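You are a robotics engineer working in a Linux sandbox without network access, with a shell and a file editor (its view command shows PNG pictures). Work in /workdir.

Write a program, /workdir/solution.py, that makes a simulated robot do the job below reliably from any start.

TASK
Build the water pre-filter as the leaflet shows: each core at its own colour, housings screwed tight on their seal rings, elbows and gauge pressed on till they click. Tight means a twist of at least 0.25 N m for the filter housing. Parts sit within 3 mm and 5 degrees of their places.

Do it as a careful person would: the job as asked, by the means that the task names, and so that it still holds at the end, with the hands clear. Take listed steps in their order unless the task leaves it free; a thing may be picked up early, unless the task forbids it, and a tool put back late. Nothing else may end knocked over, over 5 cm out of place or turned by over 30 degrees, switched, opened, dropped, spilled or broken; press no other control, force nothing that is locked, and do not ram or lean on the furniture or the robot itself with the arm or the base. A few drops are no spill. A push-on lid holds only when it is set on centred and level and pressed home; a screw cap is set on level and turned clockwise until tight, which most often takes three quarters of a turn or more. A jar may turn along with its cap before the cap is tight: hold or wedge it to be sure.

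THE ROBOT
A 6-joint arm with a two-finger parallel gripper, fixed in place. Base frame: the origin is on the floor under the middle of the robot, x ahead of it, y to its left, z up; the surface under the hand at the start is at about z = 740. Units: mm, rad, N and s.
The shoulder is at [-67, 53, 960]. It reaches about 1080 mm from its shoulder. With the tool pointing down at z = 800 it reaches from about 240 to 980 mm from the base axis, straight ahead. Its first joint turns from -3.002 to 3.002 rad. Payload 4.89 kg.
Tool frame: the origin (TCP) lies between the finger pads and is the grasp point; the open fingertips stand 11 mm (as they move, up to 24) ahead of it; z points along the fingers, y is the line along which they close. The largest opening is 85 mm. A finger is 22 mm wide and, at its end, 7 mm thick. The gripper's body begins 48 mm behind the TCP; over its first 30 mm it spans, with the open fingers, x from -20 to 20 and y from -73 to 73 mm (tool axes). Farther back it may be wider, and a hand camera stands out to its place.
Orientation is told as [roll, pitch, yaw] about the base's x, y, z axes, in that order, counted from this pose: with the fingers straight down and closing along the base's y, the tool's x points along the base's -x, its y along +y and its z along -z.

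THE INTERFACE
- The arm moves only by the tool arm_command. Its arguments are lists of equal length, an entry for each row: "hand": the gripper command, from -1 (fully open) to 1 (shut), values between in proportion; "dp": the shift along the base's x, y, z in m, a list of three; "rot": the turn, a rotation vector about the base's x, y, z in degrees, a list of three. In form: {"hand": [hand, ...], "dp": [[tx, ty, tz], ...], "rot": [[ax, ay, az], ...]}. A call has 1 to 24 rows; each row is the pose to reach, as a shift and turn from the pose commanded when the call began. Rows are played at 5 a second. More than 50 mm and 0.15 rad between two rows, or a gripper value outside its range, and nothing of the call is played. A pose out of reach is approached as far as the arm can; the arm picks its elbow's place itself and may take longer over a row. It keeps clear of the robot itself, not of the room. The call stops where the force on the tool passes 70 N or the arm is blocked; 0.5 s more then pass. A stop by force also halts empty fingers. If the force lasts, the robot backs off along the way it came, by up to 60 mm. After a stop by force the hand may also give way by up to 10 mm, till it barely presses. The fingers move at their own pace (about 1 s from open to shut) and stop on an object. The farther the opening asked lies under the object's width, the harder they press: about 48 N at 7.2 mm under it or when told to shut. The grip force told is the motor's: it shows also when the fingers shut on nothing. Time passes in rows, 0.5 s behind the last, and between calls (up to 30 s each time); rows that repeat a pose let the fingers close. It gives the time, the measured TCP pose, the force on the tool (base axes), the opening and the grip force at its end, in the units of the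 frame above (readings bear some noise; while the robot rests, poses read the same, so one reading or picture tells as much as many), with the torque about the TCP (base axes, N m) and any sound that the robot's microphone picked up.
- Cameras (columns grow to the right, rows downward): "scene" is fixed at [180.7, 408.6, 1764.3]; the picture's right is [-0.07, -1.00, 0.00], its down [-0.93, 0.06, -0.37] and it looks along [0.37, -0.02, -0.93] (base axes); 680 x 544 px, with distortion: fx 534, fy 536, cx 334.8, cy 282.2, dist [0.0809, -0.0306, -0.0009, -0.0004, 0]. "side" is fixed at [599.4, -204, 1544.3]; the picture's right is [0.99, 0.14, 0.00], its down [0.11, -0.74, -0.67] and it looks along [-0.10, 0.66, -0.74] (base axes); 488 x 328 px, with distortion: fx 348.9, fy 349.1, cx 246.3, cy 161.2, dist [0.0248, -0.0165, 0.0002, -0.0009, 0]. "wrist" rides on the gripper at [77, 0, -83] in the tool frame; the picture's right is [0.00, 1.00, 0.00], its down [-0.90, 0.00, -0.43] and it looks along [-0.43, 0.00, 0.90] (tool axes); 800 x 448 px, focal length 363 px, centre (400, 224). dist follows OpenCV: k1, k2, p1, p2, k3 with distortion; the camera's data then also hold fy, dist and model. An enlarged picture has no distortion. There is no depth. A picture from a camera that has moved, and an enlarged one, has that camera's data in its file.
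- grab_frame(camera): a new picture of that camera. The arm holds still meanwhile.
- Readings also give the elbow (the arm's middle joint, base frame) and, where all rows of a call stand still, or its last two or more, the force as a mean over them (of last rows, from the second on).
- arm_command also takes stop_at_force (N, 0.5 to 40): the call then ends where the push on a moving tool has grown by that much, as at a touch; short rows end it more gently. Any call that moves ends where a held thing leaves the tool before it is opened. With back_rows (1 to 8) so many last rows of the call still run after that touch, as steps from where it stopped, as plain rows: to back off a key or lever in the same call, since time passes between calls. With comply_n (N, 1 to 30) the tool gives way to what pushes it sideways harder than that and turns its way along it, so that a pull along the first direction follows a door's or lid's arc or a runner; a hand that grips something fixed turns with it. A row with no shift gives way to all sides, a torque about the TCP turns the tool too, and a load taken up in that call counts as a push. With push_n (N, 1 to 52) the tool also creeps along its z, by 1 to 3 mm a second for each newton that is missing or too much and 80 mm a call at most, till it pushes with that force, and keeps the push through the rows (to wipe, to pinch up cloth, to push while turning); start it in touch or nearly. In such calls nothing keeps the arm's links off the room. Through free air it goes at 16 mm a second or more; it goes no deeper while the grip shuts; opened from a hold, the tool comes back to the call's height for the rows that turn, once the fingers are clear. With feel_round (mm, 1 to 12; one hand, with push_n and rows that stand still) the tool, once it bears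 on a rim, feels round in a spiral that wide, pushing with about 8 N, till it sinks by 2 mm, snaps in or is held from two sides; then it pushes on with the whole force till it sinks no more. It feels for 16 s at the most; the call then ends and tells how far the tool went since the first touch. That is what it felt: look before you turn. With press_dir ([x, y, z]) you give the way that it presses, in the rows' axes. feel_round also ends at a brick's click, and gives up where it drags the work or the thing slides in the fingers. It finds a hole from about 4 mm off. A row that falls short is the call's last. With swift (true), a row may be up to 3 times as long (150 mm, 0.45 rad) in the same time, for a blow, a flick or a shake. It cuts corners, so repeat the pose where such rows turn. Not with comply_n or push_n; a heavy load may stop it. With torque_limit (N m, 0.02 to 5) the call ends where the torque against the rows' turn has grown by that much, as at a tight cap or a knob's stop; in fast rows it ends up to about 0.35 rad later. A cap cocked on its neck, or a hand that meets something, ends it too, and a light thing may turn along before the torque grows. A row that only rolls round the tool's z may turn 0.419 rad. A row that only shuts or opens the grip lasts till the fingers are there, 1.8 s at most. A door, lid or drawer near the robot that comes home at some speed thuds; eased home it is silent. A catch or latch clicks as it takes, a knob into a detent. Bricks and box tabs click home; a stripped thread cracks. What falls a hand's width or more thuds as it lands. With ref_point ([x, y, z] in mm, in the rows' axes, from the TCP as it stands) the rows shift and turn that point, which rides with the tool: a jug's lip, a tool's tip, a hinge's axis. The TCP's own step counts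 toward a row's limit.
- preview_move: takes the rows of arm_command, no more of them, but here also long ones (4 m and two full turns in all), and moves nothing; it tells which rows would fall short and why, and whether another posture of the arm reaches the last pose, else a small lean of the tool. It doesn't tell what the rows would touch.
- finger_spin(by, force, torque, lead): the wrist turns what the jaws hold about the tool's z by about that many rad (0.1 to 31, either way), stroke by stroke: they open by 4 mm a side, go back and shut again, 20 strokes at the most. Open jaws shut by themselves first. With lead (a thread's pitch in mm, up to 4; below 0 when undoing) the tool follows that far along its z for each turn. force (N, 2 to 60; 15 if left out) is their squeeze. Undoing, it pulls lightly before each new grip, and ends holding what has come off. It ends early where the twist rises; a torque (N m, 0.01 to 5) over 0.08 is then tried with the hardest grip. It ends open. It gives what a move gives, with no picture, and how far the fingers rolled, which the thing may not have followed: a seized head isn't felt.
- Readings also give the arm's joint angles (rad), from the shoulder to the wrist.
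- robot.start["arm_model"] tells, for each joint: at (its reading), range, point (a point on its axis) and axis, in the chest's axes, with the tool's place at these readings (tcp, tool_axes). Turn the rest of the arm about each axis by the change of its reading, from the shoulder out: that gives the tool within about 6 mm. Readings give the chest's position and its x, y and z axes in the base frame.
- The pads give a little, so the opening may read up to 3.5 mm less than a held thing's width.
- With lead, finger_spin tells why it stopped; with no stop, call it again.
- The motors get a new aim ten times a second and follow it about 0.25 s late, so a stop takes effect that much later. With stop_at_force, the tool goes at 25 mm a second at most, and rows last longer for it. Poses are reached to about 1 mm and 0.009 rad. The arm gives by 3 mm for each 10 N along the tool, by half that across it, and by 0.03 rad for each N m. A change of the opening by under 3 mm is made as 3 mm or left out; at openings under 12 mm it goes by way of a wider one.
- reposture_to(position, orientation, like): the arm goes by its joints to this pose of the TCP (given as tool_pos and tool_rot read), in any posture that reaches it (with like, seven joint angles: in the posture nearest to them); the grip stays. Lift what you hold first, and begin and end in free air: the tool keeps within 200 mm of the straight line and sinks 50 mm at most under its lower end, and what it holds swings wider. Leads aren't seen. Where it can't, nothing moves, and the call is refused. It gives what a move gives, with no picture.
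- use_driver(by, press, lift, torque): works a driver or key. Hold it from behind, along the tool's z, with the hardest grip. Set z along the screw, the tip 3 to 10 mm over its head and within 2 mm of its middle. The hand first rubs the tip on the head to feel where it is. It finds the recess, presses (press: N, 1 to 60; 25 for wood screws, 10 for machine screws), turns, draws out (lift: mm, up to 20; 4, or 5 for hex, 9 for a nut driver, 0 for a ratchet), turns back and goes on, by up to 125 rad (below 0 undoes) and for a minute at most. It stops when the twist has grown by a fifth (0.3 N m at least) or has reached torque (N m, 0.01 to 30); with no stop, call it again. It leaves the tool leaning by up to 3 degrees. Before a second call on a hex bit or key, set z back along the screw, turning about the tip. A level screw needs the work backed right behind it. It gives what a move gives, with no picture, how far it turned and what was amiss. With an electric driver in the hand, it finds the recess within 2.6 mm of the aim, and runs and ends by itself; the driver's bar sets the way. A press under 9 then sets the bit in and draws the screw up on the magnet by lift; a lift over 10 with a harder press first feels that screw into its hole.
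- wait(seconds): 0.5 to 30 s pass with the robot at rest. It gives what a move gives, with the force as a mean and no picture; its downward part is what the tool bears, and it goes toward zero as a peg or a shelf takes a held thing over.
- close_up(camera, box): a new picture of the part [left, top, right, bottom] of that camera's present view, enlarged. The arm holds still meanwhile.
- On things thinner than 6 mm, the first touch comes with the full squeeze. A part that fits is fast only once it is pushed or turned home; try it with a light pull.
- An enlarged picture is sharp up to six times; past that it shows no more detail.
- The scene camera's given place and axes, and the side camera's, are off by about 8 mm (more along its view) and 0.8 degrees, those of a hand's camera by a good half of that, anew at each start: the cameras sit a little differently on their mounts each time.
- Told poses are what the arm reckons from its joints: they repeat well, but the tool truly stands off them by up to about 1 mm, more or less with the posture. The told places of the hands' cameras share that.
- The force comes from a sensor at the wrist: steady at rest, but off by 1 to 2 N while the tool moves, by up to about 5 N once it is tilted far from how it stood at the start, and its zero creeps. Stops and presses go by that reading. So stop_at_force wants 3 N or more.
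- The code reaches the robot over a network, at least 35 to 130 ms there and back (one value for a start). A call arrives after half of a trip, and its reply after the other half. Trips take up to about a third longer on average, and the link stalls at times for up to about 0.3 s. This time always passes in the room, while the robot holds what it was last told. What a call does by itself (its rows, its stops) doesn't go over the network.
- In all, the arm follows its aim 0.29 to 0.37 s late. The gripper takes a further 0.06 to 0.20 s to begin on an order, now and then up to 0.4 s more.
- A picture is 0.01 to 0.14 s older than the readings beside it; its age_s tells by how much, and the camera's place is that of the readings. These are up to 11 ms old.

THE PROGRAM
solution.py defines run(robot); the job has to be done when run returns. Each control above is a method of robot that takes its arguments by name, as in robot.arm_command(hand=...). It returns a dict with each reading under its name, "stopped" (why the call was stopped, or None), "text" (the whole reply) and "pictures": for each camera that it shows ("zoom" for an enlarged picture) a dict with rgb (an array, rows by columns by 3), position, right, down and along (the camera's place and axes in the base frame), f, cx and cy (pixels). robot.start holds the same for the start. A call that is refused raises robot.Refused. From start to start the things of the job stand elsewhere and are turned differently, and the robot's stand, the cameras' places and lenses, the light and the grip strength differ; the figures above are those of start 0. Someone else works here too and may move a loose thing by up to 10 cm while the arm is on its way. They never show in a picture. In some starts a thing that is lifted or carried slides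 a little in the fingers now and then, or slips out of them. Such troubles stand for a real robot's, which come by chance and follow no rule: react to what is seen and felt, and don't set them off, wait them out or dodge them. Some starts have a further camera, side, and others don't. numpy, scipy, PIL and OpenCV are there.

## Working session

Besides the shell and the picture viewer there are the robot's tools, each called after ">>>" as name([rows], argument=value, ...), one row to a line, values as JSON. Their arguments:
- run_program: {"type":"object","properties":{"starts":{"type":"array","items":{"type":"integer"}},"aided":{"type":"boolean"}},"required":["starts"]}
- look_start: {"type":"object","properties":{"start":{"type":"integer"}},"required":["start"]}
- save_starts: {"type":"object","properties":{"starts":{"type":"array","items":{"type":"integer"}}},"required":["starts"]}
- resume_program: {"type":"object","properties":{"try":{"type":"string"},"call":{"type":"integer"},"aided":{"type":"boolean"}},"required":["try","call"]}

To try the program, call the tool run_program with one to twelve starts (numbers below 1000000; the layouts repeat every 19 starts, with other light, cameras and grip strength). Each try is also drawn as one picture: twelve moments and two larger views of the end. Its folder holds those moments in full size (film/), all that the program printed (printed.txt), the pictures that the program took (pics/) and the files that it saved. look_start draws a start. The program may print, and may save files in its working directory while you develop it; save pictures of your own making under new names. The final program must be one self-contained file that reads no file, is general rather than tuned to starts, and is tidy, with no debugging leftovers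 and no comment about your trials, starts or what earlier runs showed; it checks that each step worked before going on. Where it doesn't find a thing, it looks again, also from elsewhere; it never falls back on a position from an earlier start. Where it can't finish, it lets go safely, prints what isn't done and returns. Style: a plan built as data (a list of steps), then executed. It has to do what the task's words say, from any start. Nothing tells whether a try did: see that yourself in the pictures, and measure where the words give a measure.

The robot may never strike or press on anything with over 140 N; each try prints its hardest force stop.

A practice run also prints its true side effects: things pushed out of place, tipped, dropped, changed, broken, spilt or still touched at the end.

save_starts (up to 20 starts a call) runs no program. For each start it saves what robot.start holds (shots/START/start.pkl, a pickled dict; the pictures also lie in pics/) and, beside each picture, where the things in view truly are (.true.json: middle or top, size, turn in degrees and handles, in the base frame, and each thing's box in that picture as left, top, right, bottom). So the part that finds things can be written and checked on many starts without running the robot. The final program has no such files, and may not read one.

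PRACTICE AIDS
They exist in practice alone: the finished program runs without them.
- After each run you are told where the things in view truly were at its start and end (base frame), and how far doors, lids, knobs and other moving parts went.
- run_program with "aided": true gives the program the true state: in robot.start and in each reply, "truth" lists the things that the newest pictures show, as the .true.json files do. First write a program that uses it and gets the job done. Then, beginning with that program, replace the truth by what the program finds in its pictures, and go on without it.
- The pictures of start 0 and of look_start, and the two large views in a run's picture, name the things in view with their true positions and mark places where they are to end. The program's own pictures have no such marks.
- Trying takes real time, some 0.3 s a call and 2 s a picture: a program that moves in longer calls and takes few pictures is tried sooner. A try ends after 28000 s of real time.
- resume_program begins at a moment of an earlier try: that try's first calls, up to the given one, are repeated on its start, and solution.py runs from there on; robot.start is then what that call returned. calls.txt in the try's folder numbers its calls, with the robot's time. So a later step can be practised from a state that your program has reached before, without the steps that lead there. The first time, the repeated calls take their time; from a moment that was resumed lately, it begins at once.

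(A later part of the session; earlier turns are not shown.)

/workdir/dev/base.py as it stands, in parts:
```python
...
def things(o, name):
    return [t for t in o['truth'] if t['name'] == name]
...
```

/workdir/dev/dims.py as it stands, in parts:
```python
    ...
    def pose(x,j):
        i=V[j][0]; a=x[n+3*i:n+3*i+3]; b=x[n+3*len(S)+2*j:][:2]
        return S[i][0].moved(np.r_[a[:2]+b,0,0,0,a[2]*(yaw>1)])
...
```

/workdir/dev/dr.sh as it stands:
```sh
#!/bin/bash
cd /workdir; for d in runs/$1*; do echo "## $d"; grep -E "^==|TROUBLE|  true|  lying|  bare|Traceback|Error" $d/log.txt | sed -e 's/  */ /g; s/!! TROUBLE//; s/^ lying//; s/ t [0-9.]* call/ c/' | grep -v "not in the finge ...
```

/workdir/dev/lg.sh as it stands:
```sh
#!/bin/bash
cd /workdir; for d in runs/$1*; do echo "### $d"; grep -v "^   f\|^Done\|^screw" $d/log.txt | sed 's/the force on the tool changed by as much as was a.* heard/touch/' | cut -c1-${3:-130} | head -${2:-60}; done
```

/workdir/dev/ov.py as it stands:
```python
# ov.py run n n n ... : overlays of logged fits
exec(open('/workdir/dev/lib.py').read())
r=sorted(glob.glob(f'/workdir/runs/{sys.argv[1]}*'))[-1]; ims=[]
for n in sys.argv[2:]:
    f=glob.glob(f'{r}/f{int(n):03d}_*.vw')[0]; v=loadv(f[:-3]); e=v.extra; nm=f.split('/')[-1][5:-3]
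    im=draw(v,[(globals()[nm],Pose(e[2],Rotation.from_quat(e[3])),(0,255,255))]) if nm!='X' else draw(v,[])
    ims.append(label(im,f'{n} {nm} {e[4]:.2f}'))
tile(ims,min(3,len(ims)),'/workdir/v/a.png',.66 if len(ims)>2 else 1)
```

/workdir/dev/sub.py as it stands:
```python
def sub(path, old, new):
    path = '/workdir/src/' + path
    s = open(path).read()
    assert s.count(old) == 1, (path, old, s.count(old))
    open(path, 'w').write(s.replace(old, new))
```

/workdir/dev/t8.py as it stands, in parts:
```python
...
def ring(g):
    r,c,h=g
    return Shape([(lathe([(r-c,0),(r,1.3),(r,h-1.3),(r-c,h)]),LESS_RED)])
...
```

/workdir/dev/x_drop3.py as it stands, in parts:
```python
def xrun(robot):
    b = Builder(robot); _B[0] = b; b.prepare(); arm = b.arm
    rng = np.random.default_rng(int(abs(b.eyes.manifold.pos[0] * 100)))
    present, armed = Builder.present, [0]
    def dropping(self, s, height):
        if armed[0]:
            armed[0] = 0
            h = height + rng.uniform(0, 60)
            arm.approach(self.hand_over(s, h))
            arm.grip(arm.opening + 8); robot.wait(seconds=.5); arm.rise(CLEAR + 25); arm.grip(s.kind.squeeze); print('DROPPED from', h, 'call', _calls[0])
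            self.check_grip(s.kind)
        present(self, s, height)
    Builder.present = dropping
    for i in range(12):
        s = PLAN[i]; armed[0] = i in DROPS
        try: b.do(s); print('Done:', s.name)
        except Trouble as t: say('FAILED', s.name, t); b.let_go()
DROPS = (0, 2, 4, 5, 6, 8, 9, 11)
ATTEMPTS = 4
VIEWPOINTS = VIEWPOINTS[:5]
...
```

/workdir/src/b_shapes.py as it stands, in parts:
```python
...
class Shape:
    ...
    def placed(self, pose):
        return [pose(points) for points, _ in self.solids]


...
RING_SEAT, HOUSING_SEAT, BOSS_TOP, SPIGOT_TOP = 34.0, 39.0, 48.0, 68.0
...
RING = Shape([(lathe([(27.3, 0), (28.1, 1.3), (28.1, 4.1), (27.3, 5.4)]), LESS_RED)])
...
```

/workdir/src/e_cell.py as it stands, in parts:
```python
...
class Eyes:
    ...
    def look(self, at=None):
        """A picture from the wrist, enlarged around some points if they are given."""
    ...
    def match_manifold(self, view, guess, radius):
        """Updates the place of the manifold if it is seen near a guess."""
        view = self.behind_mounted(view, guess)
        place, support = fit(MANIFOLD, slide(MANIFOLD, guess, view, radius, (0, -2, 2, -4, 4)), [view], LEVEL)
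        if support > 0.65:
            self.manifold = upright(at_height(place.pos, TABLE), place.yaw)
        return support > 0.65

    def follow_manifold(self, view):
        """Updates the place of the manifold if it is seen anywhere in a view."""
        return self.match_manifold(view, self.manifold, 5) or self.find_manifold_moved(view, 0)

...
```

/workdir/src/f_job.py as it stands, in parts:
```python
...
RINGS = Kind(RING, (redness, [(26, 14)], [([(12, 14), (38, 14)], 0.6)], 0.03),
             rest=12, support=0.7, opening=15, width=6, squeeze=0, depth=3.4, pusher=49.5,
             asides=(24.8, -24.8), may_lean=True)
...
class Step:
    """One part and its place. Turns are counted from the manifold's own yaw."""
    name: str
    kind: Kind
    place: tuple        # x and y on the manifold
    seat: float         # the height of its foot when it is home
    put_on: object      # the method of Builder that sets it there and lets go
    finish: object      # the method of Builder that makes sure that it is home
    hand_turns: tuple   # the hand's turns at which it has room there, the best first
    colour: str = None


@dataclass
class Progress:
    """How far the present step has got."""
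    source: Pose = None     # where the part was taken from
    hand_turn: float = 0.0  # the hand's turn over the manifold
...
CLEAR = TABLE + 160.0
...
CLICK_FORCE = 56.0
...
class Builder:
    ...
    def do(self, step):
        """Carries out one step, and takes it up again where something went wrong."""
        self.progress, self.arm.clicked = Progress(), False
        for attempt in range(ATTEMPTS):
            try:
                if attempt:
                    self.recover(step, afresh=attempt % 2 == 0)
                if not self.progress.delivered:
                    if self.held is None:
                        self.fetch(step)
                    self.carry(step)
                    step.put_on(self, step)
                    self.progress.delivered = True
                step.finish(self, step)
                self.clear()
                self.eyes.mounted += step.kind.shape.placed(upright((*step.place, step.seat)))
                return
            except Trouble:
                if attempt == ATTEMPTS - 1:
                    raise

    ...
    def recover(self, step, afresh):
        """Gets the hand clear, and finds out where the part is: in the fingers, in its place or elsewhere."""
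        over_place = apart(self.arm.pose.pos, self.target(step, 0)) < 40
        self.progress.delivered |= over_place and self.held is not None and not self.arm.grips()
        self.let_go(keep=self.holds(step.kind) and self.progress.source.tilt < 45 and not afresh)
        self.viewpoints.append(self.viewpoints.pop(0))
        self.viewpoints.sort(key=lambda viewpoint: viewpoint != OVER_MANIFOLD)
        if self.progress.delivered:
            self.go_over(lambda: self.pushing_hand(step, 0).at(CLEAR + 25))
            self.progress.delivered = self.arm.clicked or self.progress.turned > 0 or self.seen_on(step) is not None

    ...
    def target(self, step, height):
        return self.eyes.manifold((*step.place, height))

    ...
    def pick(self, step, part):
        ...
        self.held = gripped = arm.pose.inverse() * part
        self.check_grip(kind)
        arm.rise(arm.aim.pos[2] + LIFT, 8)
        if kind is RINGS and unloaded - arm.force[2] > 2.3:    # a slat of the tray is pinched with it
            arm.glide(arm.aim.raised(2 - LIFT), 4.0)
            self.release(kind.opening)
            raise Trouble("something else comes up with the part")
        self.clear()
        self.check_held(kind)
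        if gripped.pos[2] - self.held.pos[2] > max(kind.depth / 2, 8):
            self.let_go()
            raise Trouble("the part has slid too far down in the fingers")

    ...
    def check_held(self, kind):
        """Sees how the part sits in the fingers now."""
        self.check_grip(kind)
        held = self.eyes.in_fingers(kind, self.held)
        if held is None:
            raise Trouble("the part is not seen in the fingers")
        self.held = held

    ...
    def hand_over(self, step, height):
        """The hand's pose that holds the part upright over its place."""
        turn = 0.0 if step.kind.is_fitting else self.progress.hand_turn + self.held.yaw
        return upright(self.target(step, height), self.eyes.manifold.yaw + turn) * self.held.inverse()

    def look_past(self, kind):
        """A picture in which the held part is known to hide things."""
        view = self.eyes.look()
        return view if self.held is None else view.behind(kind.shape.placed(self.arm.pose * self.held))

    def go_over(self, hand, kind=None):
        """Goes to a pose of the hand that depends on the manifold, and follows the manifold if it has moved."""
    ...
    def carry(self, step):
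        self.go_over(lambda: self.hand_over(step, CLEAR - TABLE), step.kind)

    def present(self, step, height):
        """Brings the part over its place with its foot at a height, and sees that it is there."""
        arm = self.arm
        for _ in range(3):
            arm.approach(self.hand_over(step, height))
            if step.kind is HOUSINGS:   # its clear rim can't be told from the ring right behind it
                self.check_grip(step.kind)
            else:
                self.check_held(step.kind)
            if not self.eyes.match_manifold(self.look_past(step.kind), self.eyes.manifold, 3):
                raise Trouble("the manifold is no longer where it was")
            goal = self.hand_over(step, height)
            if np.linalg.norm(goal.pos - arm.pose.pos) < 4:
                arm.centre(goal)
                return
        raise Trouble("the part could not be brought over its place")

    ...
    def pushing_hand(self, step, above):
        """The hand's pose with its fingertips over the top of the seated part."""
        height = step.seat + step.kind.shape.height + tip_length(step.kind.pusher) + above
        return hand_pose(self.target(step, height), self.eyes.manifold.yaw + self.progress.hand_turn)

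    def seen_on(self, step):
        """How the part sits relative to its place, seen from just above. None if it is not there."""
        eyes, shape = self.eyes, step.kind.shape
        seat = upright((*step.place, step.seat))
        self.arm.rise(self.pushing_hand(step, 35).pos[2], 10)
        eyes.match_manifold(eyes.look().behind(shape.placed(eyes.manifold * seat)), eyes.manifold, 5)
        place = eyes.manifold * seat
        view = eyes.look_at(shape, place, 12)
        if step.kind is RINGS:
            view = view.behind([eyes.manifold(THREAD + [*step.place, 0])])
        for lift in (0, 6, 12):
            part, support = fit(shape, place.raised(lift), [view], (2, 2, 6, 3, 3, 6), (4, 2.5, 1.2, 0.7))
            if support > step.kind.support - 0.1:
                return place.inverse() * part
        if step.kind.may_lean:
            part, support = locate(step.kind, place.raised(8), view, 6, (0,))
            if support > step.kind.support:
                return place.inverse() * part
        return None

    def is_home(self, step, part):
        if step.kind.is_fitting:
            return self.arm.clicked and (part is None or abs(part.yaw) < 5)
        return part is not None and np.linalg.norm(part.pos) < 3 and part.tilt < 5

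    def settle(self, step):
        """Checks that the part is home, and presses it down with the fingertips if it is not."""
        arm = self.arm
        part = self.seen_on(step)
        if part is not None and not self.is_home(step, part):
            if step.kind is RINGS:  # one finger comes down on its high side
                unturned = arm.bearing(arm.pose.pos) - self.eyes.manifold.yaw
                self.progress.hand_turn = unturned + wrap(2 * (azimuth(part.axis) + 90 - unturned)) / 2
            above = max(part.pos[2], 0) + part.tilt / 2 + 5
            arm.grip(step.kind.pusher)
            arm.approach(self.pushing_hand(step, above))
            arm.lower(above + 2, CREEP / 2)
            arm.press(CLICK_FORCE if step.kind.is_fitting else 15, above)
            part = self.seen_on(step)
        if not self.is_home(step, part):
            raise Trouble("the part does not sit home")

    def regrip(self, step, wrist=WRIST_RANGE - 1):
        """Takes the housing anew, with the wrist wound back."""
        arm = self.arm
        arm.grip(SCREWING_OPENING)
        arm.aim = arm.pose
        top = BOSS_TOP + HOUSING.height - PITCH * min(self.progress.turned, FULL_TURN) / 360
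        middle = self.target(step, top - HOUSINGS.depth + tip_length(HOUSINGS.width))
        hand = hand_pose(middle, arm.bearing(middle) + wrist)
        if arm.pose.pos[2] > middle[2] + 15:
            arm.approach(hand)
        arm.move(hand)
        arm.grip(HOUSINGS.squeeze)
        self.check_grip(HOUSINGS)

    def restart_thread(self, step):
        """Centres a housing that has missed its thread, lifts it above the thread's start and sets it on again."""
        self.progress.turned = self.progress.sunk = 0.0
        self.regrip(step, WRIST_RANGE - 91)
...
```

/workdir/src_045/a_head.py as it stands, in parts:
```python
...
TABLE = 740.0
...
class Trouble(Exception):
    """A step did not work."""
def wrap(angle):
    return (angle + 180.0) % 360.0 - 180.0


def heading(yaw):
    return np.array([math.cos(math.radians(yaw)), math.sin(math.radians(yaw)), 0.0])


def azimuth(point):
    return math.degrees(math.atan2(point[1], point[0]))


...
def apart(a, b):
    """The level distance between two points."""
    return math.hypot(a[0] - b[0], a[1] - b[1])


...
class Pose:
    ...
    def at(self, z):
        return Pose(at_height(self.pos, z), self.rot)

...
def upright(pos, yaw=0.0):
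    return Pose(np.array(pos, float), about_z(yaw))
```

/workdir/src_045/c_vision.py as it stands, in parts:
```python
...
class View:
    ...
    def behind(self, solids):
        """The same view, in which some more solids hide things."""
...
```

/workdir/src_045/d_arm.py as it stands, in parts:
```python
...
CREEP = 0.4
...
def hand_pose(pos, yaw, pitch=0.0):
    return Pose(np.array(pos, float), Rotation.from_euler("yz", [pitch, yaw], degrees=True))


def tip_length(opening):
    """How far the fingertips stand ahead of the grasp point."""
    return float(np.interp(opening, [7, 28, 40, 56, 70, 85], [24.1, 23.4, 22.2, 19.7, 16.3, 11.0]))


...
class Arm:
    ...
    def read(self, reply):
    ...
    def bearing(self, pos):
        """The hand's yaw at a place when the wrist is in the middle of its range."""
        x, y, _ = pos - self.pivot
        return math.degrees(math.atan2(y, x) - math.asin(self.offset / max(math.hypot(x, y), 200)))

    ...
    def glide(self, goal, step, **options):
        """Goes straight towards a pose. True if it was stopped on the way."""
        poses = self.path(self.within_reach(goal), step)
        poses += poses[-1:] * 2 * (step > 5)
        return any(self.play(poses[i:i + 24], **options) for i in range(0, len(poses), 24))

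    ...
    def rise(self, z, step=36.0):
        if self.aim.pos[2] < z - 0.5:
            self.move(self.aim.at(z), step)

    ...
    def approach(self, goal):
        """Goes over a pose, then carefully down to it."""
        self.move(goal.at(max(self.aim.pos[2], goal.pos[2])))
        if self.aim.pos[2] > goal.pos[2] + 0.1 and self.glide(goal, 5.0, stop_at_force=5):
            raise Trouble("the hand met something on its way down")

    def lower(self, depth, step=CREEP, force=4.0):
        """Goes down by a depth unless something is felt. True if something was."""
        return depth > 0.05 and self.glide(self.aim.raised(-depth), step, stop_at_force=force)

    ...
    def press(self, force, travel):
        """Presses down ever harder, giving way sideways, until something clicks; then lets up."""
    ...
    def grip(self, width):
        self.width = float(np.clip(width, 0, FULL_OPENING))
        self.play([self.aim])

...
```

```bash
cd /workdir; for s in 7 16 11; do echo "--- $s"; grep "^==\|DROPPED\|  on \|TROUBLE\|screwed" runs/047_start$s/log.txt | sed 's/array//; s/click //; s/!! TROUBLE//; s/ t [0-9.]* call/ c/' | cut -c1-90 | awk '/^==/{printf "\n%s:", $0; n=0; next} {if(n++<7) printf " | %s", $0}' | cut -c1-520; done
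```

```text
--- 7

== seal ring at the white label c 9: | DROPPED from 99.42 call 37 |  ('the part is not in the fingers',) call 37 |   on (([12.48,  0.56,  9.13]), 29.2, 2.7) False |   on (([12.48,  0.51,  9.22]), 29.1, 1.8) False |   on (([12.84, -1.41,  7.87]), 30.1, 116.4) False |  ('the part does not sit home',) call 65 |   on (([12.95, -1.32,  8.28]), 30.0, 1.6) False
== seal ring at the orange label c 126: |  ('the part is not in the fingers',) call 141 |   on None False |  ('the part is not in the fingers',) call 163 |   on None False |  ('the hand met something on its way down',) call 181 |  ('the part is not in the fingers',) call 199
== seal ring at the black label c 202: |  ('the part is not in the fingers',) call 217 |  ('the hand met something on its way down',) call 231 |  ('the part is not in the fingers',) call 249 |  ('the part is not in the fingers',) call 266
== white core c 269: |   on (([0.57, 0.07, 4.51]), 0.2, 0.9) False |   on (([0.42, 0.34, 4.24]), 0.7, 0.5) False |  ('the part does not sit home',) call 317 |   on (([0.43, 0.33, 4.46]), 0.7, 0.2) False |   on (([0.43, 0.25, 4.43]), 0.7, 0.2) False |   on (([0.22, 0.37, 4.35]), 1.4, 0.9) False |  ('the part does not sit home',) call 340
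== orange core c 388: | DROPPED from 105.2 call 413 |  ('the part is not in the fingers',) call 413 |   on None False |   on (([ 0.21, -0.65, -0.72]), 0.1, -0.0) False
== black core c 453: | DROPPED from 128.17 call 476 |  ('the part is not in the fingers',) call 476 |   on (([-0.35,  0.4 , -0.92]), 0.1, -0.0) False |   on (([-0.33,  0.42, -0.89]), 0.0, -0.0) False
== housing over the white core c 485: | DROPPED from 86.26 call 509 |  ('the part is not in the fingers',) call 509 |   on None False |  ('the hand met something on its way down',) call 537 |  ('the hand met something on its way down',) call 568 |  ('the hand met something on its way down',) call 574
== housing over the orange core c 584: |   screwed 1078.37 9.4
== housing over the black core c 662: | DROPPED from 67.35 call 686 |  ('the part is not in the fingers',) call 686 |   on (([-0.1 ,  1.18,  1.71]), 0.9, 1.9) False |   screwed 1085.12 8.7
== elbow at IN c 737: |  ('the part is no longer where it was',) call 743 | DROPPED from 107.18 call 769 |  ('the part is not in the fingers',) call 769 |   on None False |   on (([-0.17,  0.03,  0.24]), 0.8, 0.8) True
== elbow at OUT c 825: |   on (([-0.15, -0.04,  0.02]), 0.5, -0.2) True
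== pressure gauge c 960: | DROPPED from 107.65 call 986 |  ('the part is not in the fingers',) call 986 |  ('the manifold does not stay in its place',) call 1008 |  ('the manifold does not stay in its place',) call 1030 |  ('the manifold does not stay in its place',) call 1052
--- 16

== seal ring at the white label c 9: | DROPPED from 105.28 call 38 |  ('the part is not in the fingers',) call 38 |   on (([12.78, -0.57,  8.55]), 30.7, 1.0) False |   on (([12.83, -0.51,  8.55]), 30.6, 0.9) False |   on (([12.74,  0.34,  7.55]), 30.7, -104.3) False |  ('the part does not sit home',) call 67 |   on (([12.95,  0.17,  7.83]), 30.5, -2.5) False
== seal ring at the orange label c 126: |  ('the part is not in the fingers',) call 141 |   on None False |  ('the hand met something on its way down',) call 161 |  ('the hand met something on its way down',) call 175 |  ('the hand met something on its way down',) call 189
== seal ring at the black label c 192: |  ('the part is not in the fingers',) call 207 |  ('the hand met something on its way down',) call 221 |  ('the hand met something on its way down',) call 235 |  ('the hand met something on its way down',) call 249
== white core c 252: |   on (([-0.11, -0.54,  4.83]), 3.8, 0.6) False |   on (([ 0.08, -0.67,  4.68]), 3.2, 1.0) False |  ('the part does not sit home',) call 306 |   on (([ 0.04, -0.6 ,  4.76]), 3.2, 1.5) False |   on (([ 0.03, -0.59,  4.75]), 3.2, 1.2) False |   on (([ 0.03, -0.36,  4.59]), 3.3, 1.2) False |  ('the part does not sit home',) call 331
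== orange core c 382: | DROPPED from 97.69 call 410 |  ('the part is not in the fingers',) call 410 |   on (([-0.06, -0.52, -0.55]), 0.1, -0.4) False |   on (([-0.05, -0.51, -0.53]), 0.1, -0.4) False
== black core c 419: | DROPPED from 128.02 call 444 |  ('the part is not in the fingers',) call 444 |   on None False |  ('the part was not found',) call 485 |  ('the part was not found',) call 526 |  ('the part was not found',) call 569
== housing over the white core c 571: | DROPPED from 87.41 call 598 |  ('the part is not in the fingers',) call 598 |   on None False |  ('the hand met something on its way down',) call 627 |  ('the hand met something on its way down',) call 659 |  ('the hand met something on its way down',) call 665
== housing over the orange core c 676: |   screwed 1081.6 9.1
== housing over the black core c 742: | DROPPED from 81.84 call 770 |  ('the part is not in the fingers',) call 770 |   on None False |  ('the part is not in the fingers',) call 890 |   on None False |   screwed 1079.35 9.5
== elbow at IN c 1041: | DROPPED from 67.73 call 1066 |  ('the part is not in the fingers',) call 1066 |   on None False |   on (([ 0.43, -0.37, -0.34]), 0.4, 0.5) True
== elbow at OUT c 1123: |   on (([ 1.91, -0.  , -0.03]), 3.4, -0.0) True
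== pressure gauge c 1277: | DROPPED from 56.65 call 1302 |  ('the part is not in the fingers',) call 1302 |   on None False |  ('the part was not found',) call 1360 |  ('the part was not found',) call 1425 |  ('the part was not found',) call 1493
--- 11

== seal ring at the white label c 9: | DROPPED from 74.02 call 38 |  ('the part is not in the fingers',) call 38 |   on (([4.48, 1.85, 9.55]), 19.5, 1.0) False |   on (([4.51, 1.85, 9.64]), 19.5, 0.8) False |   on (([ 0.2 , -0.23, -0.8 ]), 1.3, 0.5) False
== seal ring at the orange label c 67: |   on (([-0.14, -1.07, -0.3 ]), 1.8, -0.1) False
== seal ring at the black label c 104: | DROPPED from 67.36 call 131 |  ('the part is not in the fingers',) call 131 |   on (([2.82, 1.41, 9.41]), 19.2, 0.1) False |   on (([2.82, 1.42, 9.44]), 19.3, 0.1) False |   on (([-0.89, -0.07, -0.54]), 1.2, 0.1) False
== white core c 160: |   on (([ 0.56,  0.01, -1.17]), 0.6, 0.1) False
== orange core c 195: | DROPPED from 124.37 call 218 |  ('the part is not in the fingers',) call 218 |   on (([ 0.23, -0.23, -0.86]), 0.6, -0.5) False |   on (([ 0.25, -0.23, -0.98]), 0.5, -0.8) False
== black core c 227: | DROPPED from 131.64 call 250 |  ('the part is not in the fingers',) call 250 |   on (([-0.12, -0.33, -1.28]), 0.6, -0.0) False |   on (([-0.13, -0.32, -1.35]), 0.6, -0.2) False
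== housing over the white core c 259: |  ('the part is no longer where it was',) call 268 | DROPPED from 79.11 call 295 |  ('the part is not in the fingers',) call 295 |   on (([ 0.05,  1.89, 10.27]), 0.8, -3.8) False |   screwed 1091.36 9.6
== housing over the orange core c 354: |   screwed 1089.19 9.6
== housing over the black core c 429: | DROPPED from 91.98 call 455 |  ('the part is not in the fingers',) call 455 |   on (([ 0.22,  0.62, -1.42]), 0.8, -1.6) False |   screwed 1091.78 9.1
== elbow at IN c 515: | DROPPED from 79.25 call 539 |  ('the part is not in the fingers',) call 539 |   on None False |   on (([ 0.24, -0.  , -0.56]), 0.8, -0.9) True
== elbow at OUT c 587: |   on (([ 1.74, -0.06, -0.63]), 3.0, -0.3) True
== pressure gauge c 725: | DROPPED from 101.26 call 750 |  ('the part is not in the fingers',) call 750 |   on None False |  ('the part was not found',) call 797 |  ('the part was not found',) call 830 |  ('the part was not found',) call 875
```

```bash
cd /workdir; python - <<'EOF'
exec(open('/workdir/dev/sub.py').read())
sub('f_job.py','''            if step.kind is RINGS:  # one finger comes down on its high side
                unturned = arm.bearing(arm.pose.pos) - self.eyes.manifold.yaw
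                self.progress.hand_turn = unturned + wrap(2 * (azimuth(part.axis) + 90 - unturned)) / 2
            above = max(part.pos[2], 0) + part.tilt / 2 + 5
            arm.grip(step.kind.pusher)
            arm.approach(self.pushing_hand(step, above))
            arm.lower(above + 2, CREEP / 2)
            arm.press(CLICK_FORCE if step.kind.is_fitting else 15, above)
            part = self.seen_on(step)
        if not self.is_home(step, part):
            raise Trouble("the part does not sit home")
''','''            above = max(part.pos[2], 0) + part.tilt / 2 + 5
            arm.grip(step.kind.pusher)
            if step.kind is RINGS:
                self.draw_over(step, part, above)
            else:
                arm.approach(self.pushing_hand(step, above))
            arm.lower(arm.aim.pos[2] - self.pushing_hand(step, -2).pos[2], CREEP / 2)
            arm.press(CLICK_FORCE if step.kind.is_fitting else 15, above)
            part = self.seen_on(step)
        if not self.is_home(step, part):
            raise Trouble("the part does not sit home")

    def draw_over(self, step, ring, above):
        """Sets one finger on the high side of a cocked ring, and draws that side out over the edge of the boss."""
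        arm, manifold = self.arm, self.eyes.manifold
        unturned = arm.bearing(arm.pose.pos) - manifold.yaw
        self.progress.hand_turn = unturned + wrap(2 * (azimuth(ring.axis) + 90 - unturned)) / 2
        hand = self.pushing_hand(step, above)
        inwards = min(apart(ring.pos, (0, 0)) + ring.tilt / 4, 17) * heading(manifold.yaw + azimuth(ring.axis))
        arm.approach(Pose(hand.pos + inwards, hand.rot))
        arm.lower(above - (BOSS_TOP - RING_SEAT - RING.height) - 1, CREEP / 2)
        arm.glide(hand.at(arm.aim.pos[2]), 1.0, stop_at_force=15)
''')
sub('f_job.py','''    def look_past(self, kind):
        """A picture in which the held part is known to hide things."""
        view = self.eyes.look()
        return view if self.held is None else view.behind(kind.shape.placed(self.arm.pose * self.held))

    def go_over(self, hand, kind=None):''','''    def look_past(self, step):
        """A picture in which the part, held or in its place, is known to hide things."""
        view = self.eyes.look()
        part = self.eyes.manifold * step.home if self.held is None else self.arm.pose * self.held
        return view.behind(step.kind.shape.placed(part))

    def go_over(self, step, hand):''')
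sub('f_job.py','''                self.check_held(kind)
            if not self.eyes.follow_manifold(self.look_past(kind)):''','''                self.check_held(step.kind)
            if not self.eyes.follow_manifold(self.look_past(step)):''')
sub('f_job.py','self.go_over(lambda: self.hand_over(step, CLEAR - TABLE), step.kind)','self.go_over(step, lambda: self.hand_over(step, CLEAR - TABLE))')
sub('f_job.py','self.go_over(lambda: self.pushing_hand(step, 0).at(CLEAR + 25))','self.go_over(step, lambda: self.pushing_hand(step, 0).at(CLEAR + 25))')
sub('f_job.py','self.eyes.match_manifold(self.look_past(step.kind), self.eyes.manifold, 3)','self.eyes.match_manifold(self.look_past(step), self.eyes.manifold, 3)')
sub('f_job.py','''        seat = upright((*step.place, step.seat))
        self.arm.rise(self.pushing_hand(step, 35).pos[2], 10)
        eyes.match_manifold(eyes.look().behind(shape.placed(eyes.manifold * seat)), eyes.manifold, 5)
        place = eyes.manifold * seat
''','''        self.arm.rise(self.pushing_hand(step, 35).pos[2], 10)
        eyes.match_manifold(self.look_past(step), eyes.manifold, 5)
        place = eyes.manifold * step.home
''')
sub('f_job.py','step.kind.shape.placed(upright((*step.place, step.seat)))','step.kind.shape.placed(step.home)')
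sub('f_job.py','''    colour: str = None

''','''    colour: str = None

    @property
    def home(self):
        return upright((*self.place, self.seat))

''')
EOF
grep -n "look_past\|go_over\|\.home" src/*.py
sed 's/for i in range(12)/for i in range(3)/; s/^DROPS = .*/DROPS = (0, 1, 2)/; s/rng.uniform(0, 60)/rng.uniform(10, 70)/; s/^ATTEMPTS = 4//' dev/x_drop3.py > dev/x_drop4.py; dev/build.sh dev/x_dbg.py dev/x_drop4.py
```

```text
src/f_job.py:130:                self.eyes.mounted += step.kind.shape.placed(step.home)
src/f_job.py:152:            self.go_over(step, lambda: self.pushing_hand(step, 0).at(CLEAR + 25))
src/f_job.py:451:    def look_past(self, step):
src/f_job.py:454:        part = self.eyes.manifold * step.home if self.held is None else self.arm.pose * self.held
src/f_job.py:457:    def go_over(self, step, hand):
src/f_job.py:464:            if not self.eyes.follow_manifold(self.look_past(step)):
src/f_job.py:471:        self.go_over(step, lambda: self.hand_over(step, CLEAR - TABLE))
src/f_job.py:482:            if not self.eyes.match_manifold(self.look_past(step), self.eyes.manifold, 3):
src/f_job.py:537:        eyes.match_manifold(self.look_past(step), eyes.manifold, 5)
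src/f_job.py:538:        place = eyes.manifold * step.home
```

>>> run_program(starts=[7,16,11])

```text
start 7: the program ran to its end; ended at 762 s after 374 calls; force stops 0; side effects: none; picture: runs/048_start7/film.png
truly, at the start (base frame, mm): filter manifold middle [415.0, 500.0, 774.0], turned -116.0 degrees; seal ring middle [143.0, 748.0, 754.0], turned -48.0 degrees; white filter core middle [232.0, 828.0, 786.0], turned -48.0 degrees; seal ring middle [193.0, 692.0, 754.0], turned -48.0 degrees; orange filter core middle [282.0, 772.0, 786.0], turned -48.0 degrees; seal ring middle [243.0, 636.0, 754.0], turned -48.0 degrees; black filter core middle [332.0, 716.0, 786.0], turned -48.0 degrees; filter housing middle [623.0, 385.0, 794.0], turned -42.0 degrees; filter housing middle [729.0, 390.0, 794.0], turned -42.0 degrees; filter housing middle [734.0, 284.0, 794.0], turned -42.0 degrees; elbow fitting middle [632.0, 261.0, 761.0], turned -42.0 degrees; elbow fitting middle [676.0, 221.0, 761.0], turned -42.0 degrees; pressure gauge middle [578.0, 314.0, 762.0], turned -42.0 degrees
truly, at the end (base frame, mm): filter manifold middle [415.0, 500.0, 774.0], turned -116.0 degrees; seal ring middle [143.0, 748.0, 754.0], turned -48.0 degrees; white filter core middle [232.0, 828.0, 786.0], turned -48.0 degrees; seal ring middle [193.0, 692.0, 754.0], turned -48.0 degrees; orange filter core middle [282.0, 772.0, 786.0], turned -48.0 degrees; seal ring middle [475.0, 569.0, 784.0], turned -145.0 degrees; black filter core middle [332.0, 716.0, 786.0], turned -48.0 degrees; filter housing middle [623.0, 385.0, 794.0], turned -42.0 degrees; filter housing middle [729.0, 390.0, 794.0], turned -42.0 degrees; filter housing middle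 [734.0, 284.0, 794.0], turned -42.0 degrees; elbow fitting middle [632.0, 261.0, 761.0], turned -42.0 degrees; elbow fitting middle [676.0, 221.0, 761.0], turned -42.0 degrees; pressure gauge middle [578.0, 314.0, 762.0], turned -42.0 degrees; pre-filter leaflet middle [701.0, 742.0, 873.0], turned -45.0 degrees; filter core tray middle [267.0, 759.0, 748.0], turned -48.0 degrees; filter housing tray middle [695.0, 353.0, 748.0], turned -42.0 degrees
FAILED seal ring at the white label the part does not sit home
FAILED seal ring at the orange label the hand met something on its way down
FAILED seal ring at the black label the hand met something on its way down

start 16: the program ran to its end; ended at 759 s after 382 calls; force stops 0; side effects: none; picture: runs/048_start16/film.png
truly, at the start (base frame, mm): filter manifold middle [516.0, 517.0, 774.0], turned 106.0 degrees; seal ring middle [137.0, 742.0, 754.0], turned -45.0 degrees; white filter core middle [222.0, 827.0, 786.0], turned -45.0 degrees; seal ring middle [190.0, 689.0, 754.0], turned -45.0 degrees; orange filter core middle [275.0, 774.0, 786.0], turned -45.0 degrees; seal ring middle [243.0, 636.0, 754.0], turned -45.0 degrees; black filter core middle [328.0, 721.0, 786.0], turned -45.0 degrees; filter housing middle [685.0, 337.0, 794.0], turned -44.0 degrees; filter housing middle [791.0, 338.0, 794.0], turned -44.0 degrees; filter housing middle [792.0, 232.0, 794.0], turned -44.0 degrees; elbow fitting middle [690.0, 213.0, 761.0], turned -44.0 degrees; elbow fitting middle [733.0, 171.0, 761.0], turned -44.0 degrees; pressure gauge middle [638.0, 267.0, 762.0], turned -44.0 degrees; filter housing tray middle [756.0, 302.0, 748.0], turned -44.0 degrees
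truly, at the end (base frame, mm): filter manifold middle [516.0, 517.0, 774.0], turned 106.0 degrees; seal ring middle [524.0, 449.0, 784.0], turned 16.0 degrees; white filter core middle [222.0, 827.0, 786.0], turned -45.0 degrees; seal ring middle [190.0, 689.0, 754.0], turned -45.0 degrees; orange filter core middle [275.0, 774.0, 786.0], turned -45.0 degrees; seal ring middle [243.0, 636.0, 754.0], turned -45.0 degrees; black filter core middle [328.0, 721.0, 786.0], turned -45.0 degrees; filter housing middle [685.0, 337.0, 794.0], turned -44.0 degrees; filter housing middle [791.0, 338.0, 794.0], turned -44.0 degrees; filter housing middle [792.0, 232.0, 794.0], turned -44.0 degrees; elbow fitting middle [690.0, 213.0, 761.0], turned -44.0 degrees; elbow fitting middle [733.0, 171.0, 761.0], turned -44.0 degrees; pressure gauge middle [638.0, 267.0, 762.0], turned -44.0 degrees; filter housing tray middle [756.0, 302.0, 748.0], turned -44.0 degrees; pre-filter leaflet middle [663.0, 746.0, 873.0], turned -46.0 degrees
FAILED seal ring at the white label the part does not sit home
FAILED seal ring at the orange label the hand met something on its way down
FAILED seal ring at the black label the hand met something on its way down

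start 11: the program ran to its end; ended at 788 s after 393 calls; force stops 0; side effects: none; picture: runs/048_start11/film.png
truly, at the start (base frame, mm): filter manifold middle [509.0, 528.0, 774.0], turned 21.0 degrees; seal ring middle [190.0, 833.0, 754.0], turned -51.0 degrees; white filter core middle [283.0, 909.0, 786.0], turned -51.0 degrees; seal ring middle [238.0, 775.0, 754.0], turned -51.0 degrees; orange filter core middle [331.0, 851.0, 786.0], turned -51.0 degrees; seal ring middle [285.0, 717.0, 754.0], turned -51.0 degrees; black filter core middle [378.0, 793.0, 786.0], turned -51.0 degrees; filter housing middle [714.0, 453.0, 794.0], turned -45.0 degrees; filter housing middle [820.0, 453.0, 794.0], turned -45.0 degrees; filter housing middle [820.0, 346.0, 794.0], turned -45.0 degrees; elbow fitting middle [717.0, 329.0, 761.0], turned -45.0 degrees; elbow fitting middle [760.0, 286.0, 761.0], turned -45.0 degrees; pressure gauge middle [666.0, 383.0, 762.0], turned -45.0 degrees
truly, at the end (base frame, mm): filter manifold middle [509.0, 528.0, 774.0], turned 21.0 degrees; seal ring middle [190.0, 833.0, 754.0], turned -51.0 degrees; white filter core middle [283.0, 909.0, 786.0], turned -51.0 degrees; seal ring middle [238.0, 775.0, 754.0], turned -51.0 degrees; orange filter core middle [331.0, 851.0, 786.0], turned -51.0 degrees; seal ring middle [441.0, 515.0, 784.0], turned -67.0 degrees; black filter core middle [378.0, 793.0, 786.0], turned -51.0 degrees; filter housing middle [714.0, 453.0, 794.0], turned -45.0 degrees; filter housing middle [820.0, 453.0, 794.0], turned -45.0 degrees; filter housing middle [820.0, 346.0, 794.0], turned -45.0 degrees; elbow fitting middle [717.0, 329.0, 761.0], turned -45.0 degrees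; elbow fitting middle [760.0, 286.0, 761.0], turned -45.0 degrees; pressure gauge middle [666.0, 383.0, 762.0], turned -45.0 degrees; filter core tray middle [315.0, 838.0, 748.0], turned -51.0 degrees; filter housing tray middle [785.0, 417.0, 748.0], turned -45.0 degrees
FAILED seal ring at the white label the part does not sit home
FAILED seal ring at the orange label the hand met something on its way down
FAILED seal ring at the black label the hand met something on its way down
```

```bash
cd /workdir; for s in 7 16 11; do echo "--- $s"; awk '/== seal ring at the orange/{exit} {print}' runs/048_start$s/log.txt | grep "DROPPED\|  on \|TROUBLE\|  # " | sed 's/array//; s/click //; s/!! TROUBLE//; s/the force on the tool changed by as much as was ask/force/' | cut -c1-150 | head -14; done; n=$(grep "RING locate" runs/048_start11/log.txt | awk '{print substr($1,2,3)}' | sed -n '4p;12p;20p;30p' | tr '\n' ' '); echo $n; python dev/ov.py 048_start11 $n
```

```text
--- 7
DROPPED from 108.78 call 37
 ('the part is not in the fingers',) call 37
  on (([12.8 ,  0.34,  8.68]), 29.2, 1.9) False
  on (([12.82,  0.38,  8.62]), 29.2, 2.3) False
  # 52 stopped in row 12: force heard None [454.2, 552.5, 813.6] F [0.8, -1.4, 0.9] op 49.9
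  # 63 stopped in row 4: the held thing left the tool; the commanded pose is  heard None [461.0, 568.1, 795.1] F [0.4, -0.3, 0.4] op 48.0
  on (([12.78, -0.73,  7.65]), 30.7, 115.0) False
 ('the part does not sit home',) call 67
  on (([12.85, -0.59,  8.07]), 30.6, 2.0) False
  on (([12.83, -0.6 ,  8.05]), 30.5, 1.7) False
  # 83 stopped in row 9: forcee heard None [453.9, 553.1, 813.8] F [0.0, -0.9, 0.0] op 48.8
  on (([12.82, -0.6 ,  7.43]), 30.7, 116.5) False
 ('the part does not sit home',) call 97
  on (([12.74, -0.62,  8.14]), 30.4, 2.1) False
--- 16
DROPPED from 114.66 call 38
 ('the part is not in the fingers',) call 38
  on (([13.16, -0.85,  8.57]), 29.7, 2.4) False
  on (([13.19, -0.83,  8.46]), 29.8, 1.1) False
  # 54 stopped in row 19: force heard None [524.7, 450.3, 812.4] F [0.3, 0.1, 1.0] op 50.0
  # 64 stopped in row 4: the held thing left the tool; the commanded pose is  heard None [529.2, 434.5, 795.3] F [0.3, -0.2, 0.3] op 50.4
  on (([12.67,  0.16,  7.38]), 30.8, -104.6) False
 ('the part does not sit home',) call 67
  on (([12.97, -0.12,  8.26]), 30.6, -2.1) False
  on (([12.97, -0.19,  8.25]), 30.6, -1.3) False
  # 83 stopped in row 6: forcee heard None [525.2, 450.4, 814.0] F [1.7, -3.2, 0.3] op 49.3
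  on (([13.02, -0.07,  7.61]), 30.8, -2.9) False
 ('the part does not sit home',) call 97
  on (([12.89, -0.22,  7.88]), 30.7, -1.6) False
--- 11
DROPPED from 90.0 call 38
 ('the part is not in the fingers',) call 38
  on (([12.89,  1.14,  8.15]), 29.0, 2.0) False
  on (([12.87,  1.12,  8.13]), 29.0, 2.2) False
  # 53 stopped in row 10: force heard None [442.2, 519.5, 814.4] F [-0.2, 0.3, 1.4] op 49.6
  on (([13.29, -0.88,  7.36]), 29.9, -21.9) False
 ('the part does not sit home',) call 67
  on (([13.45, -0.53,  7.47]), 29.9, 3.0) False
  on (([13.45, -0.54,  7.51]), 29.8, 2.1) False
  # 85 stopped in row 10: force heard None [444.2, 517.6, 813.9] F [-0.2, 0.0, 1.0] op 49.6
  on (([12.84, -0.99,  7.16]), 30.7, -21.8) False
 ('the part does not sit home',) call 99
  on (([13.06, -0.72,  7.46]), 30.8, 1.9) False
  on (([13.11, -0.71,  7.43]), 30.9, 0.6) False
017 046 067 103
```

View /workdir/v/a.png

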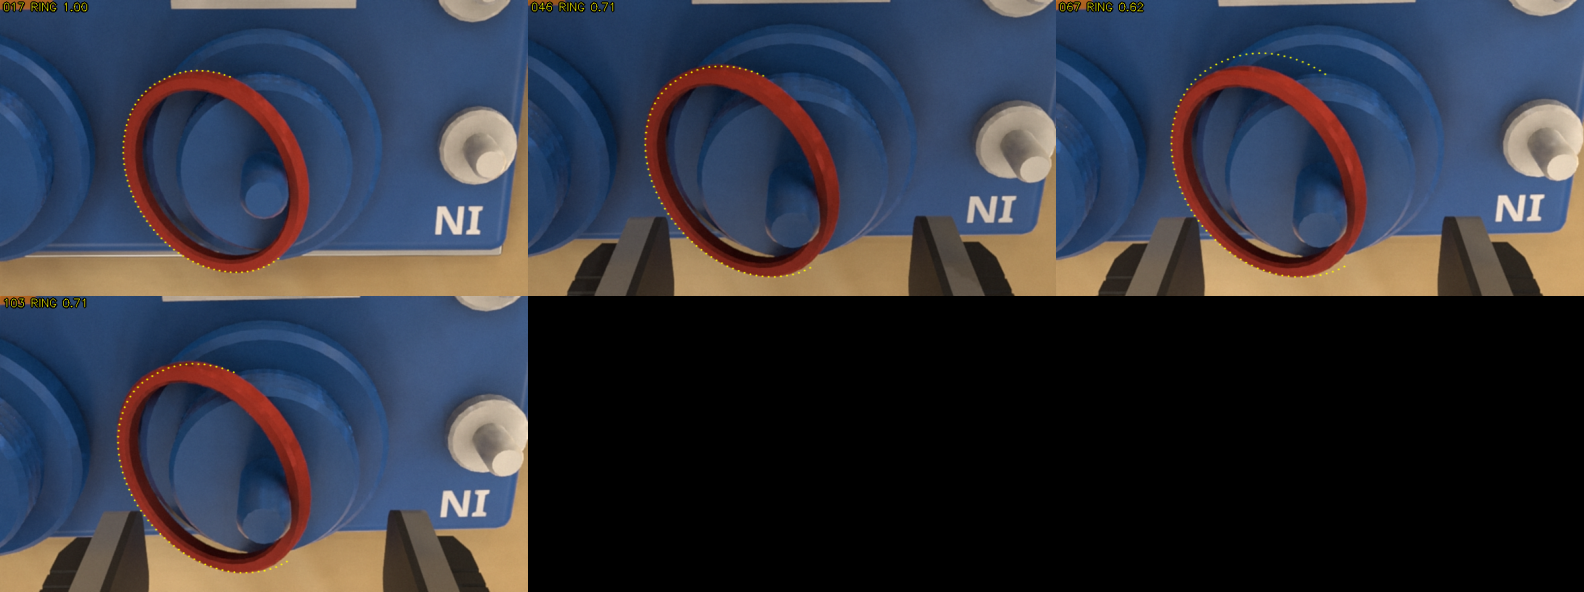

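```bash
cd /workdir; for f in runs/0[1-4]*/log.txt; do d=$(dirname $f); grep -q "DROPPED\|FORCED" $d/solution.py && continue; awk -v d=${d#runs/} '/^==/{s=$2" "$3} /  held /{h++} /^==/{h=0;rel=0} /release/{rel=1} /left the tool/ && !rel {match($0,/\[[^]]*\]/); print d, s, "checks", h, substr($0,RSTART,RLENGTH), $NF} /is not in the fingers/ && !rel{print d, s, "  NOTIN checks", h}' $f; done | head -60; ls -d runs/0[1-4]*/ | wc -l
```

```text
020_start40 seal ring checks 0 [249.5, 735.5, 818.0] 0.0
020_start40 seal ring   NOTIN checks 0
020_start52 seal ring checks 0 [230.3, 717.1, 821.4] 0.0
020_start52 seal ring   NOTIN checks 0
024_start39 seal ring checks 0 [200.7, 719.0, 924.0] 0.0
024_start39 seal ring   NOTIN checks 0
024_start49 seal ring checks 3 [404.8, 502.1, 822.3] 0.0
024_start51 seal ring checks 2 [423.4, 711.3, 922.7] 0.0
028_start39 seal ring checks 1 [410.6, 541.5, 925.2] 0.0
028_start39 seal ring   NOTIN checks 1
029_start39  checks 1 [367.4, 587.9, 924.8] 0.0
029_start39    NOTIN checks 1
029_start39    NOTIN checks 1
030_start39  checks  [160.6, 790.2, 925.9] 0.0
030_start39    NOTIN checks 
030_start39    NOTIN checks 
032_start57 seal ring   NOTIN checks 0
032_start57 seal ring   NOTIN checks 0
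032_start59 orange core checks 0 [486.4, 593.7, 977.4] 33.3
032_start59 orange core   NOTIN checks 0
032_start60 white core checks 0 [231.4, 768.2, 978.2] 33.2
038_start65 pressure gauge checks 0 [666.3, 243.6, 827.4] 1.2
038_start65 pressure gauge   NOTIN checks 0
042_start9009 housing over checks 0 [680.3, 382.4, 974.3] 50.4
042_start9009 housing over   NOTIN checks 0
136
```

```bash
cd /workdir; python - <<'EOF'
exec(open('/workdir/dev/sub.py').read())
s=open('/workdir/src/f_job.py').read()
a=s.index('    def settle(self, step):'); b=s.index('    def regrip(self')
s=s[:a]+'''    def settle(self, step):
        """Checks that the part is home, and helps it there with the fingertips if it is not."""
        part = self.seen_on(step)
        for remedy in [self.draw_over] * (step.kind is RINGS) + [self.press_home]:
            if part is not None and not self.is_home(step, part):
                remedy(step, part)
                part = self.seen_on(step)
        if not self.is_home(step, part):
            raise Trouble("the part does not sit home")

    def nearest_turn(self, turn):
        """A turn of the hand over the manifold, or its opposite if that leaves the wrist more in the middle."""
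        unturned = self.arm.bearing(self.arm.pose.pos) - self.eyes.manifold.yaw
        return unturned + wrap(2 * (turn - unturned)) / 2

    def draw_over(self, step, ring):
        """Reaches into a cocked ring, astride the spigot, and draws its high side out over the edge of the boss."""
        arm, yaw, low = self.arm, self.eyes.manifold.yaw, azimuth(ring.axis)
        arm.grip(16)
        middle = self.target(step, BOSS_TOP + 1.5 + tip_length(arm.width))
        arm.approach(hand_pose(middle + apart(ring.pos, (0, 0)) * heading(yaw + low), yaw + self.nearest_turn(low)))
        arm.glide(Pose(middle - 8 * heading(yaw + low), arm.aim.rot), 1.0, stop_at_force=8)

    def press_home(self, step, part):
        arm = self.arm
        if step.kind is RINGS:  # one finger comes down on its high side
            self.progress.hand_turn = self.nearest_turn(azimuth(part.axis) + 90)
        above = max(part.pos[2], 0) + part.tilt / 2 + 5
        arm.grip(step.kind.pusher)
        arm.approach(self.pushing_hand(step, above))
        arm.lower(above + 2, CREEP / 2)
        arm.press(CLICK_FORCE if step.kind.is_fitting else 15, above)

'''+s[b:]
open('/workdir/src/f_job.py','w').write(s)
EOF
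dev/build.sh dev/x_dbg.py dev/x_drop4.py
```

```text
(no output)
```

>>> run_program(starts=[7,16,11])

```text
start 7: the program ran to its end; ended at 247 s after 133 calls; force stops 0; side effects: none; picture: runs/049_start7/film.png
truly, at the start (base frame, mm): filter manifold middle [415.0, 500.0, 774.0], turned -116.0 degrees; seal ring middle [143.0, 748.0, 754.0], turned -48.0 degrees; white filter core middle [232.0, 828.0, 786.0], turned -48.0 degrees; seal ring middle [193.0, 692.0, 754.0], turned -48.0 degrees; orange filter core middle [282.0, 772.0, 786.0], turned -48.0 degrees; seal ring middle [243.0, 636.0, 754.0], turned -48.0 degrees; black filter core middle [332.0, 716.0, 786.0], turned -48.0 degrees; filter housing middle [623.0, 385.0, 794.0], turned -42.0 degrees; filter housing middle [729.0, 390.0, 794.0], turned -42.0 degrees; filter housing middle [734.0, 284.0, 794.0], turned -42.0 degrees; elbow fitting middle [632.0, 261.0, 761.0], turned -42.0 degrees; elbow fitting middle [676.0, 221.0, 761.0], turned -42.0 degrees; pressure gauge middle [578.0, 314.0, 762.0], turned -42.0 degrees
truly, at the end (base frame, mm): filter manifold middle [415.0, 500.0, 774.0], turned -116.0 degrees; seal ring middle [425.0, 496.0, 776.0], turned 155.0 degrees; white filter core middle [232.0, 828.0, 786.0], turned -48.0 degrees; seal ring middle [389.0, 422.0, 776.0], turned 165.0 degrees; orange filter core middle [282.0, 772.0, 786.0], turned -48.0 degrees; seal ring middle [461.0, 569.0, 776.0], turned 152.0 degrees; black filter core middle [332.0, 716.0, 786.0], turned -48.0 degrees; filter housing middle [623.0, 385.0, 794.0], turned -42.0 degrees; filter housing middle [729.0, 390.0, 794.0], turned -42.0 degrees; filter housing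 middle [734.0, 284.0, 794.0], turned -42.0 degrees; elbow fitting middle [632.0, 261.0, 761.0], turned -42.0 degrees; elbow fitting middle [676.0, 221.0, 761.0], turned -42.0 degrees; pressure gauge middle [578.0, 314.0, 762.0], turned -42.0 degrees; filter housing tray middle [695.0, 353.0, 748.0], turned -42.0 degrees; filter core tray middle [267.0, 759.0, 748.0], turned -48.0 degrees; pre-filter leaflet middle [701.0, 742.0, 873.0], turned -45.0 degrees

start 16: the program ran to its end; ended at 354 s after 188 calls; force stops 0; side effects: none; picture: runs/049_start16/film.png
truly, at the start (base frame, mm): filter manifold middle [516.0, 517.0, 774.0], turned 106.0 degrees; seal ring middle [137.0, 742.0, 754.0], turned -45.0 degrees; white filter core middle [222.0, 827.0, 786.0], turned -45.0 degrees; seal ring middle [190.0, 689.0, 754.0], turned -45.0 degrees; orange filter core middle [275.0, 774.0, 786.0], turned -45.0 degrees; seal ring middle [243.0, 636.0, 754.0], turned -45.0 degrees; black filter core middle [328.0, 721.0, 786.0], turned -45.0 degrees; filter housing middle [685.0, 337.0, 794.0], turned -44.0 degrees; filter housing middle [791.0, 338.0, 794.0], turned -44.0 degrees; filter housing middle [792.0, 232.0, 794.0], turned -44.0 degrees; elbow fitting middle [690.0, 213.0, 761.0], turned -44.0 degrees; elbow fitting middle [733.0, 171.0, 761.0], turned -44.0 degrees; pressure gauge middle [638.0, 267.0, 762.0], turned -44.0 degrees; filter housing tray middle [756.0, 302.0, 748.0], turned -44.0 degrees
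truly, at the end (base frame, mm): filter manifold middle [516.0, 517.0, 774.0], turned 106.0 degrees; seal ring middle [528.0, 434.0, 776.0], turned 5.0 degrees; white filter core middle [222.0, 827.0, 786.0], turned -45.0 degrees; seal ring middle [482.0, 592.0, 776.0], turned 6.0 degrees; orange filter core middle [275.0, 774.0, 786.0], turned -45.0 degrees; seal ring middle [504.0, 513.0, 776.0], turned 13.0 degrees; black filter core middle [328.0, 721.0, 786.0], turned -45.0 degrees; filter housing middle [685.0, 337.0, 794.0], turned -44.0 degrees; filter housing middle [791.0, 338.0, 794.0], turned -44.0 degrees; filter housing middle [792.0, 232.0, 794.0], turned -44.0 degrees; elbow fitting middle [690.0, 213.0, 761.0], turned -44.0 degrees; elbow fitting middle [733.0, 171.0, 761.0], turned -44.0 degrees; pressure gauge middle [638.0, 267.0, 762.0], turned -44.0 degrees; pre-filter leaflet middle [663.0, 746.0, 873.0], turned -46.0 degrees; filter core tray middle [261.0, 760.0, 748.0], turned -45.0 degrees; filter housing tray middle [756.0, 302.0, 748.0], turned -44.0 degrees

start 11: the program ran to its end; ended at 508 s after 254 calls; force stops 0; side effects: none; picture: runs/049_start11/film.png
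truly, at the start (base frame, mm): filter manifold middle [509.0, 528.0, 774.0], turned 21.0 degrees; seal ring middle [190.0, 833.0, 754.0], turned -51.0 degrees; white filter core middle [283.0, 909.0, 786.0], turned -51.0 degrees; seal ring middle [238.0, 775.0, 754.0], turned -51.0 degrees; orange filter core middle [331.0, 851.0, 786.0], turned -51.0 degrees; seal ring middle [285.0, 717.0, 754.0], turned -51.0 degrees; black filter core middle [378.0, 793.0, 786.0], turned -51.0 degrees; filter housing middle [714.0, 453.0, 794.0], turned -45.0 degrees; filter housing middle [820.0, 453.0, 794.0], turned -45.0 degrees; filter housing middle [820.0, 346.0, 794.0], turned -45.0 degrees; elbow fitting middle [717.0, 329.0, 761.0], turned -45.0 degrees; elbow fitting middle [760.0, 286.0, 761.0], turned -45.0 degrees; pressure gauge middle [666.0, 383.0, 762.0], turned -45.0 degrees
truly, at the end (base frame, mm): filter manifold middle [507.0, 528.0, 774.0], turned 21.0 degrees; seal ring middle [580.0, 567.0, 776.0], turned -52.0 degrees; white filter core middle [283.0, 909.0, 786.0], turned -51.0 degrees; seal ring middle [503.0, 538.0, 776.0], turned -51.0 degrees; orange filter core middle [331.0, 851.0, 786.0], turned -51.0 degrees; seal ring middle [426.0, 509.0, 776.0], turned -50.0 degrees; black filter core middle [378.0, 793.0, 786.0], turned -51.0 degrees; filter housing middle [714.0, 453.0, 794.0], turned -45.0 degrees; filter housing middle [820.0, 453.0, 794.0], turned -45.0 degrees; filter housing middle [820.0, 346.0, 794.0], turned -45.0 degrees; elbow fitting middle [717.0, 329.0, 761.0], turned -45.0 degrees; elbow fitting middle [760.0, 286.0, 761.0], turned -45.0 degrees; pressure gauge middle [666.0, 383.0, 762.0], turned -45.0 degrees;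 pre-filter leaflet middle [749.0, 820.0, 873.0], turned -45.0 degrees; filter housing tray middle [785.0, 417.0, 748.0], turned -45.0 degrees; filter core tray middle [315.0, 838.0, 748.0], turned -51.0 degrees
```

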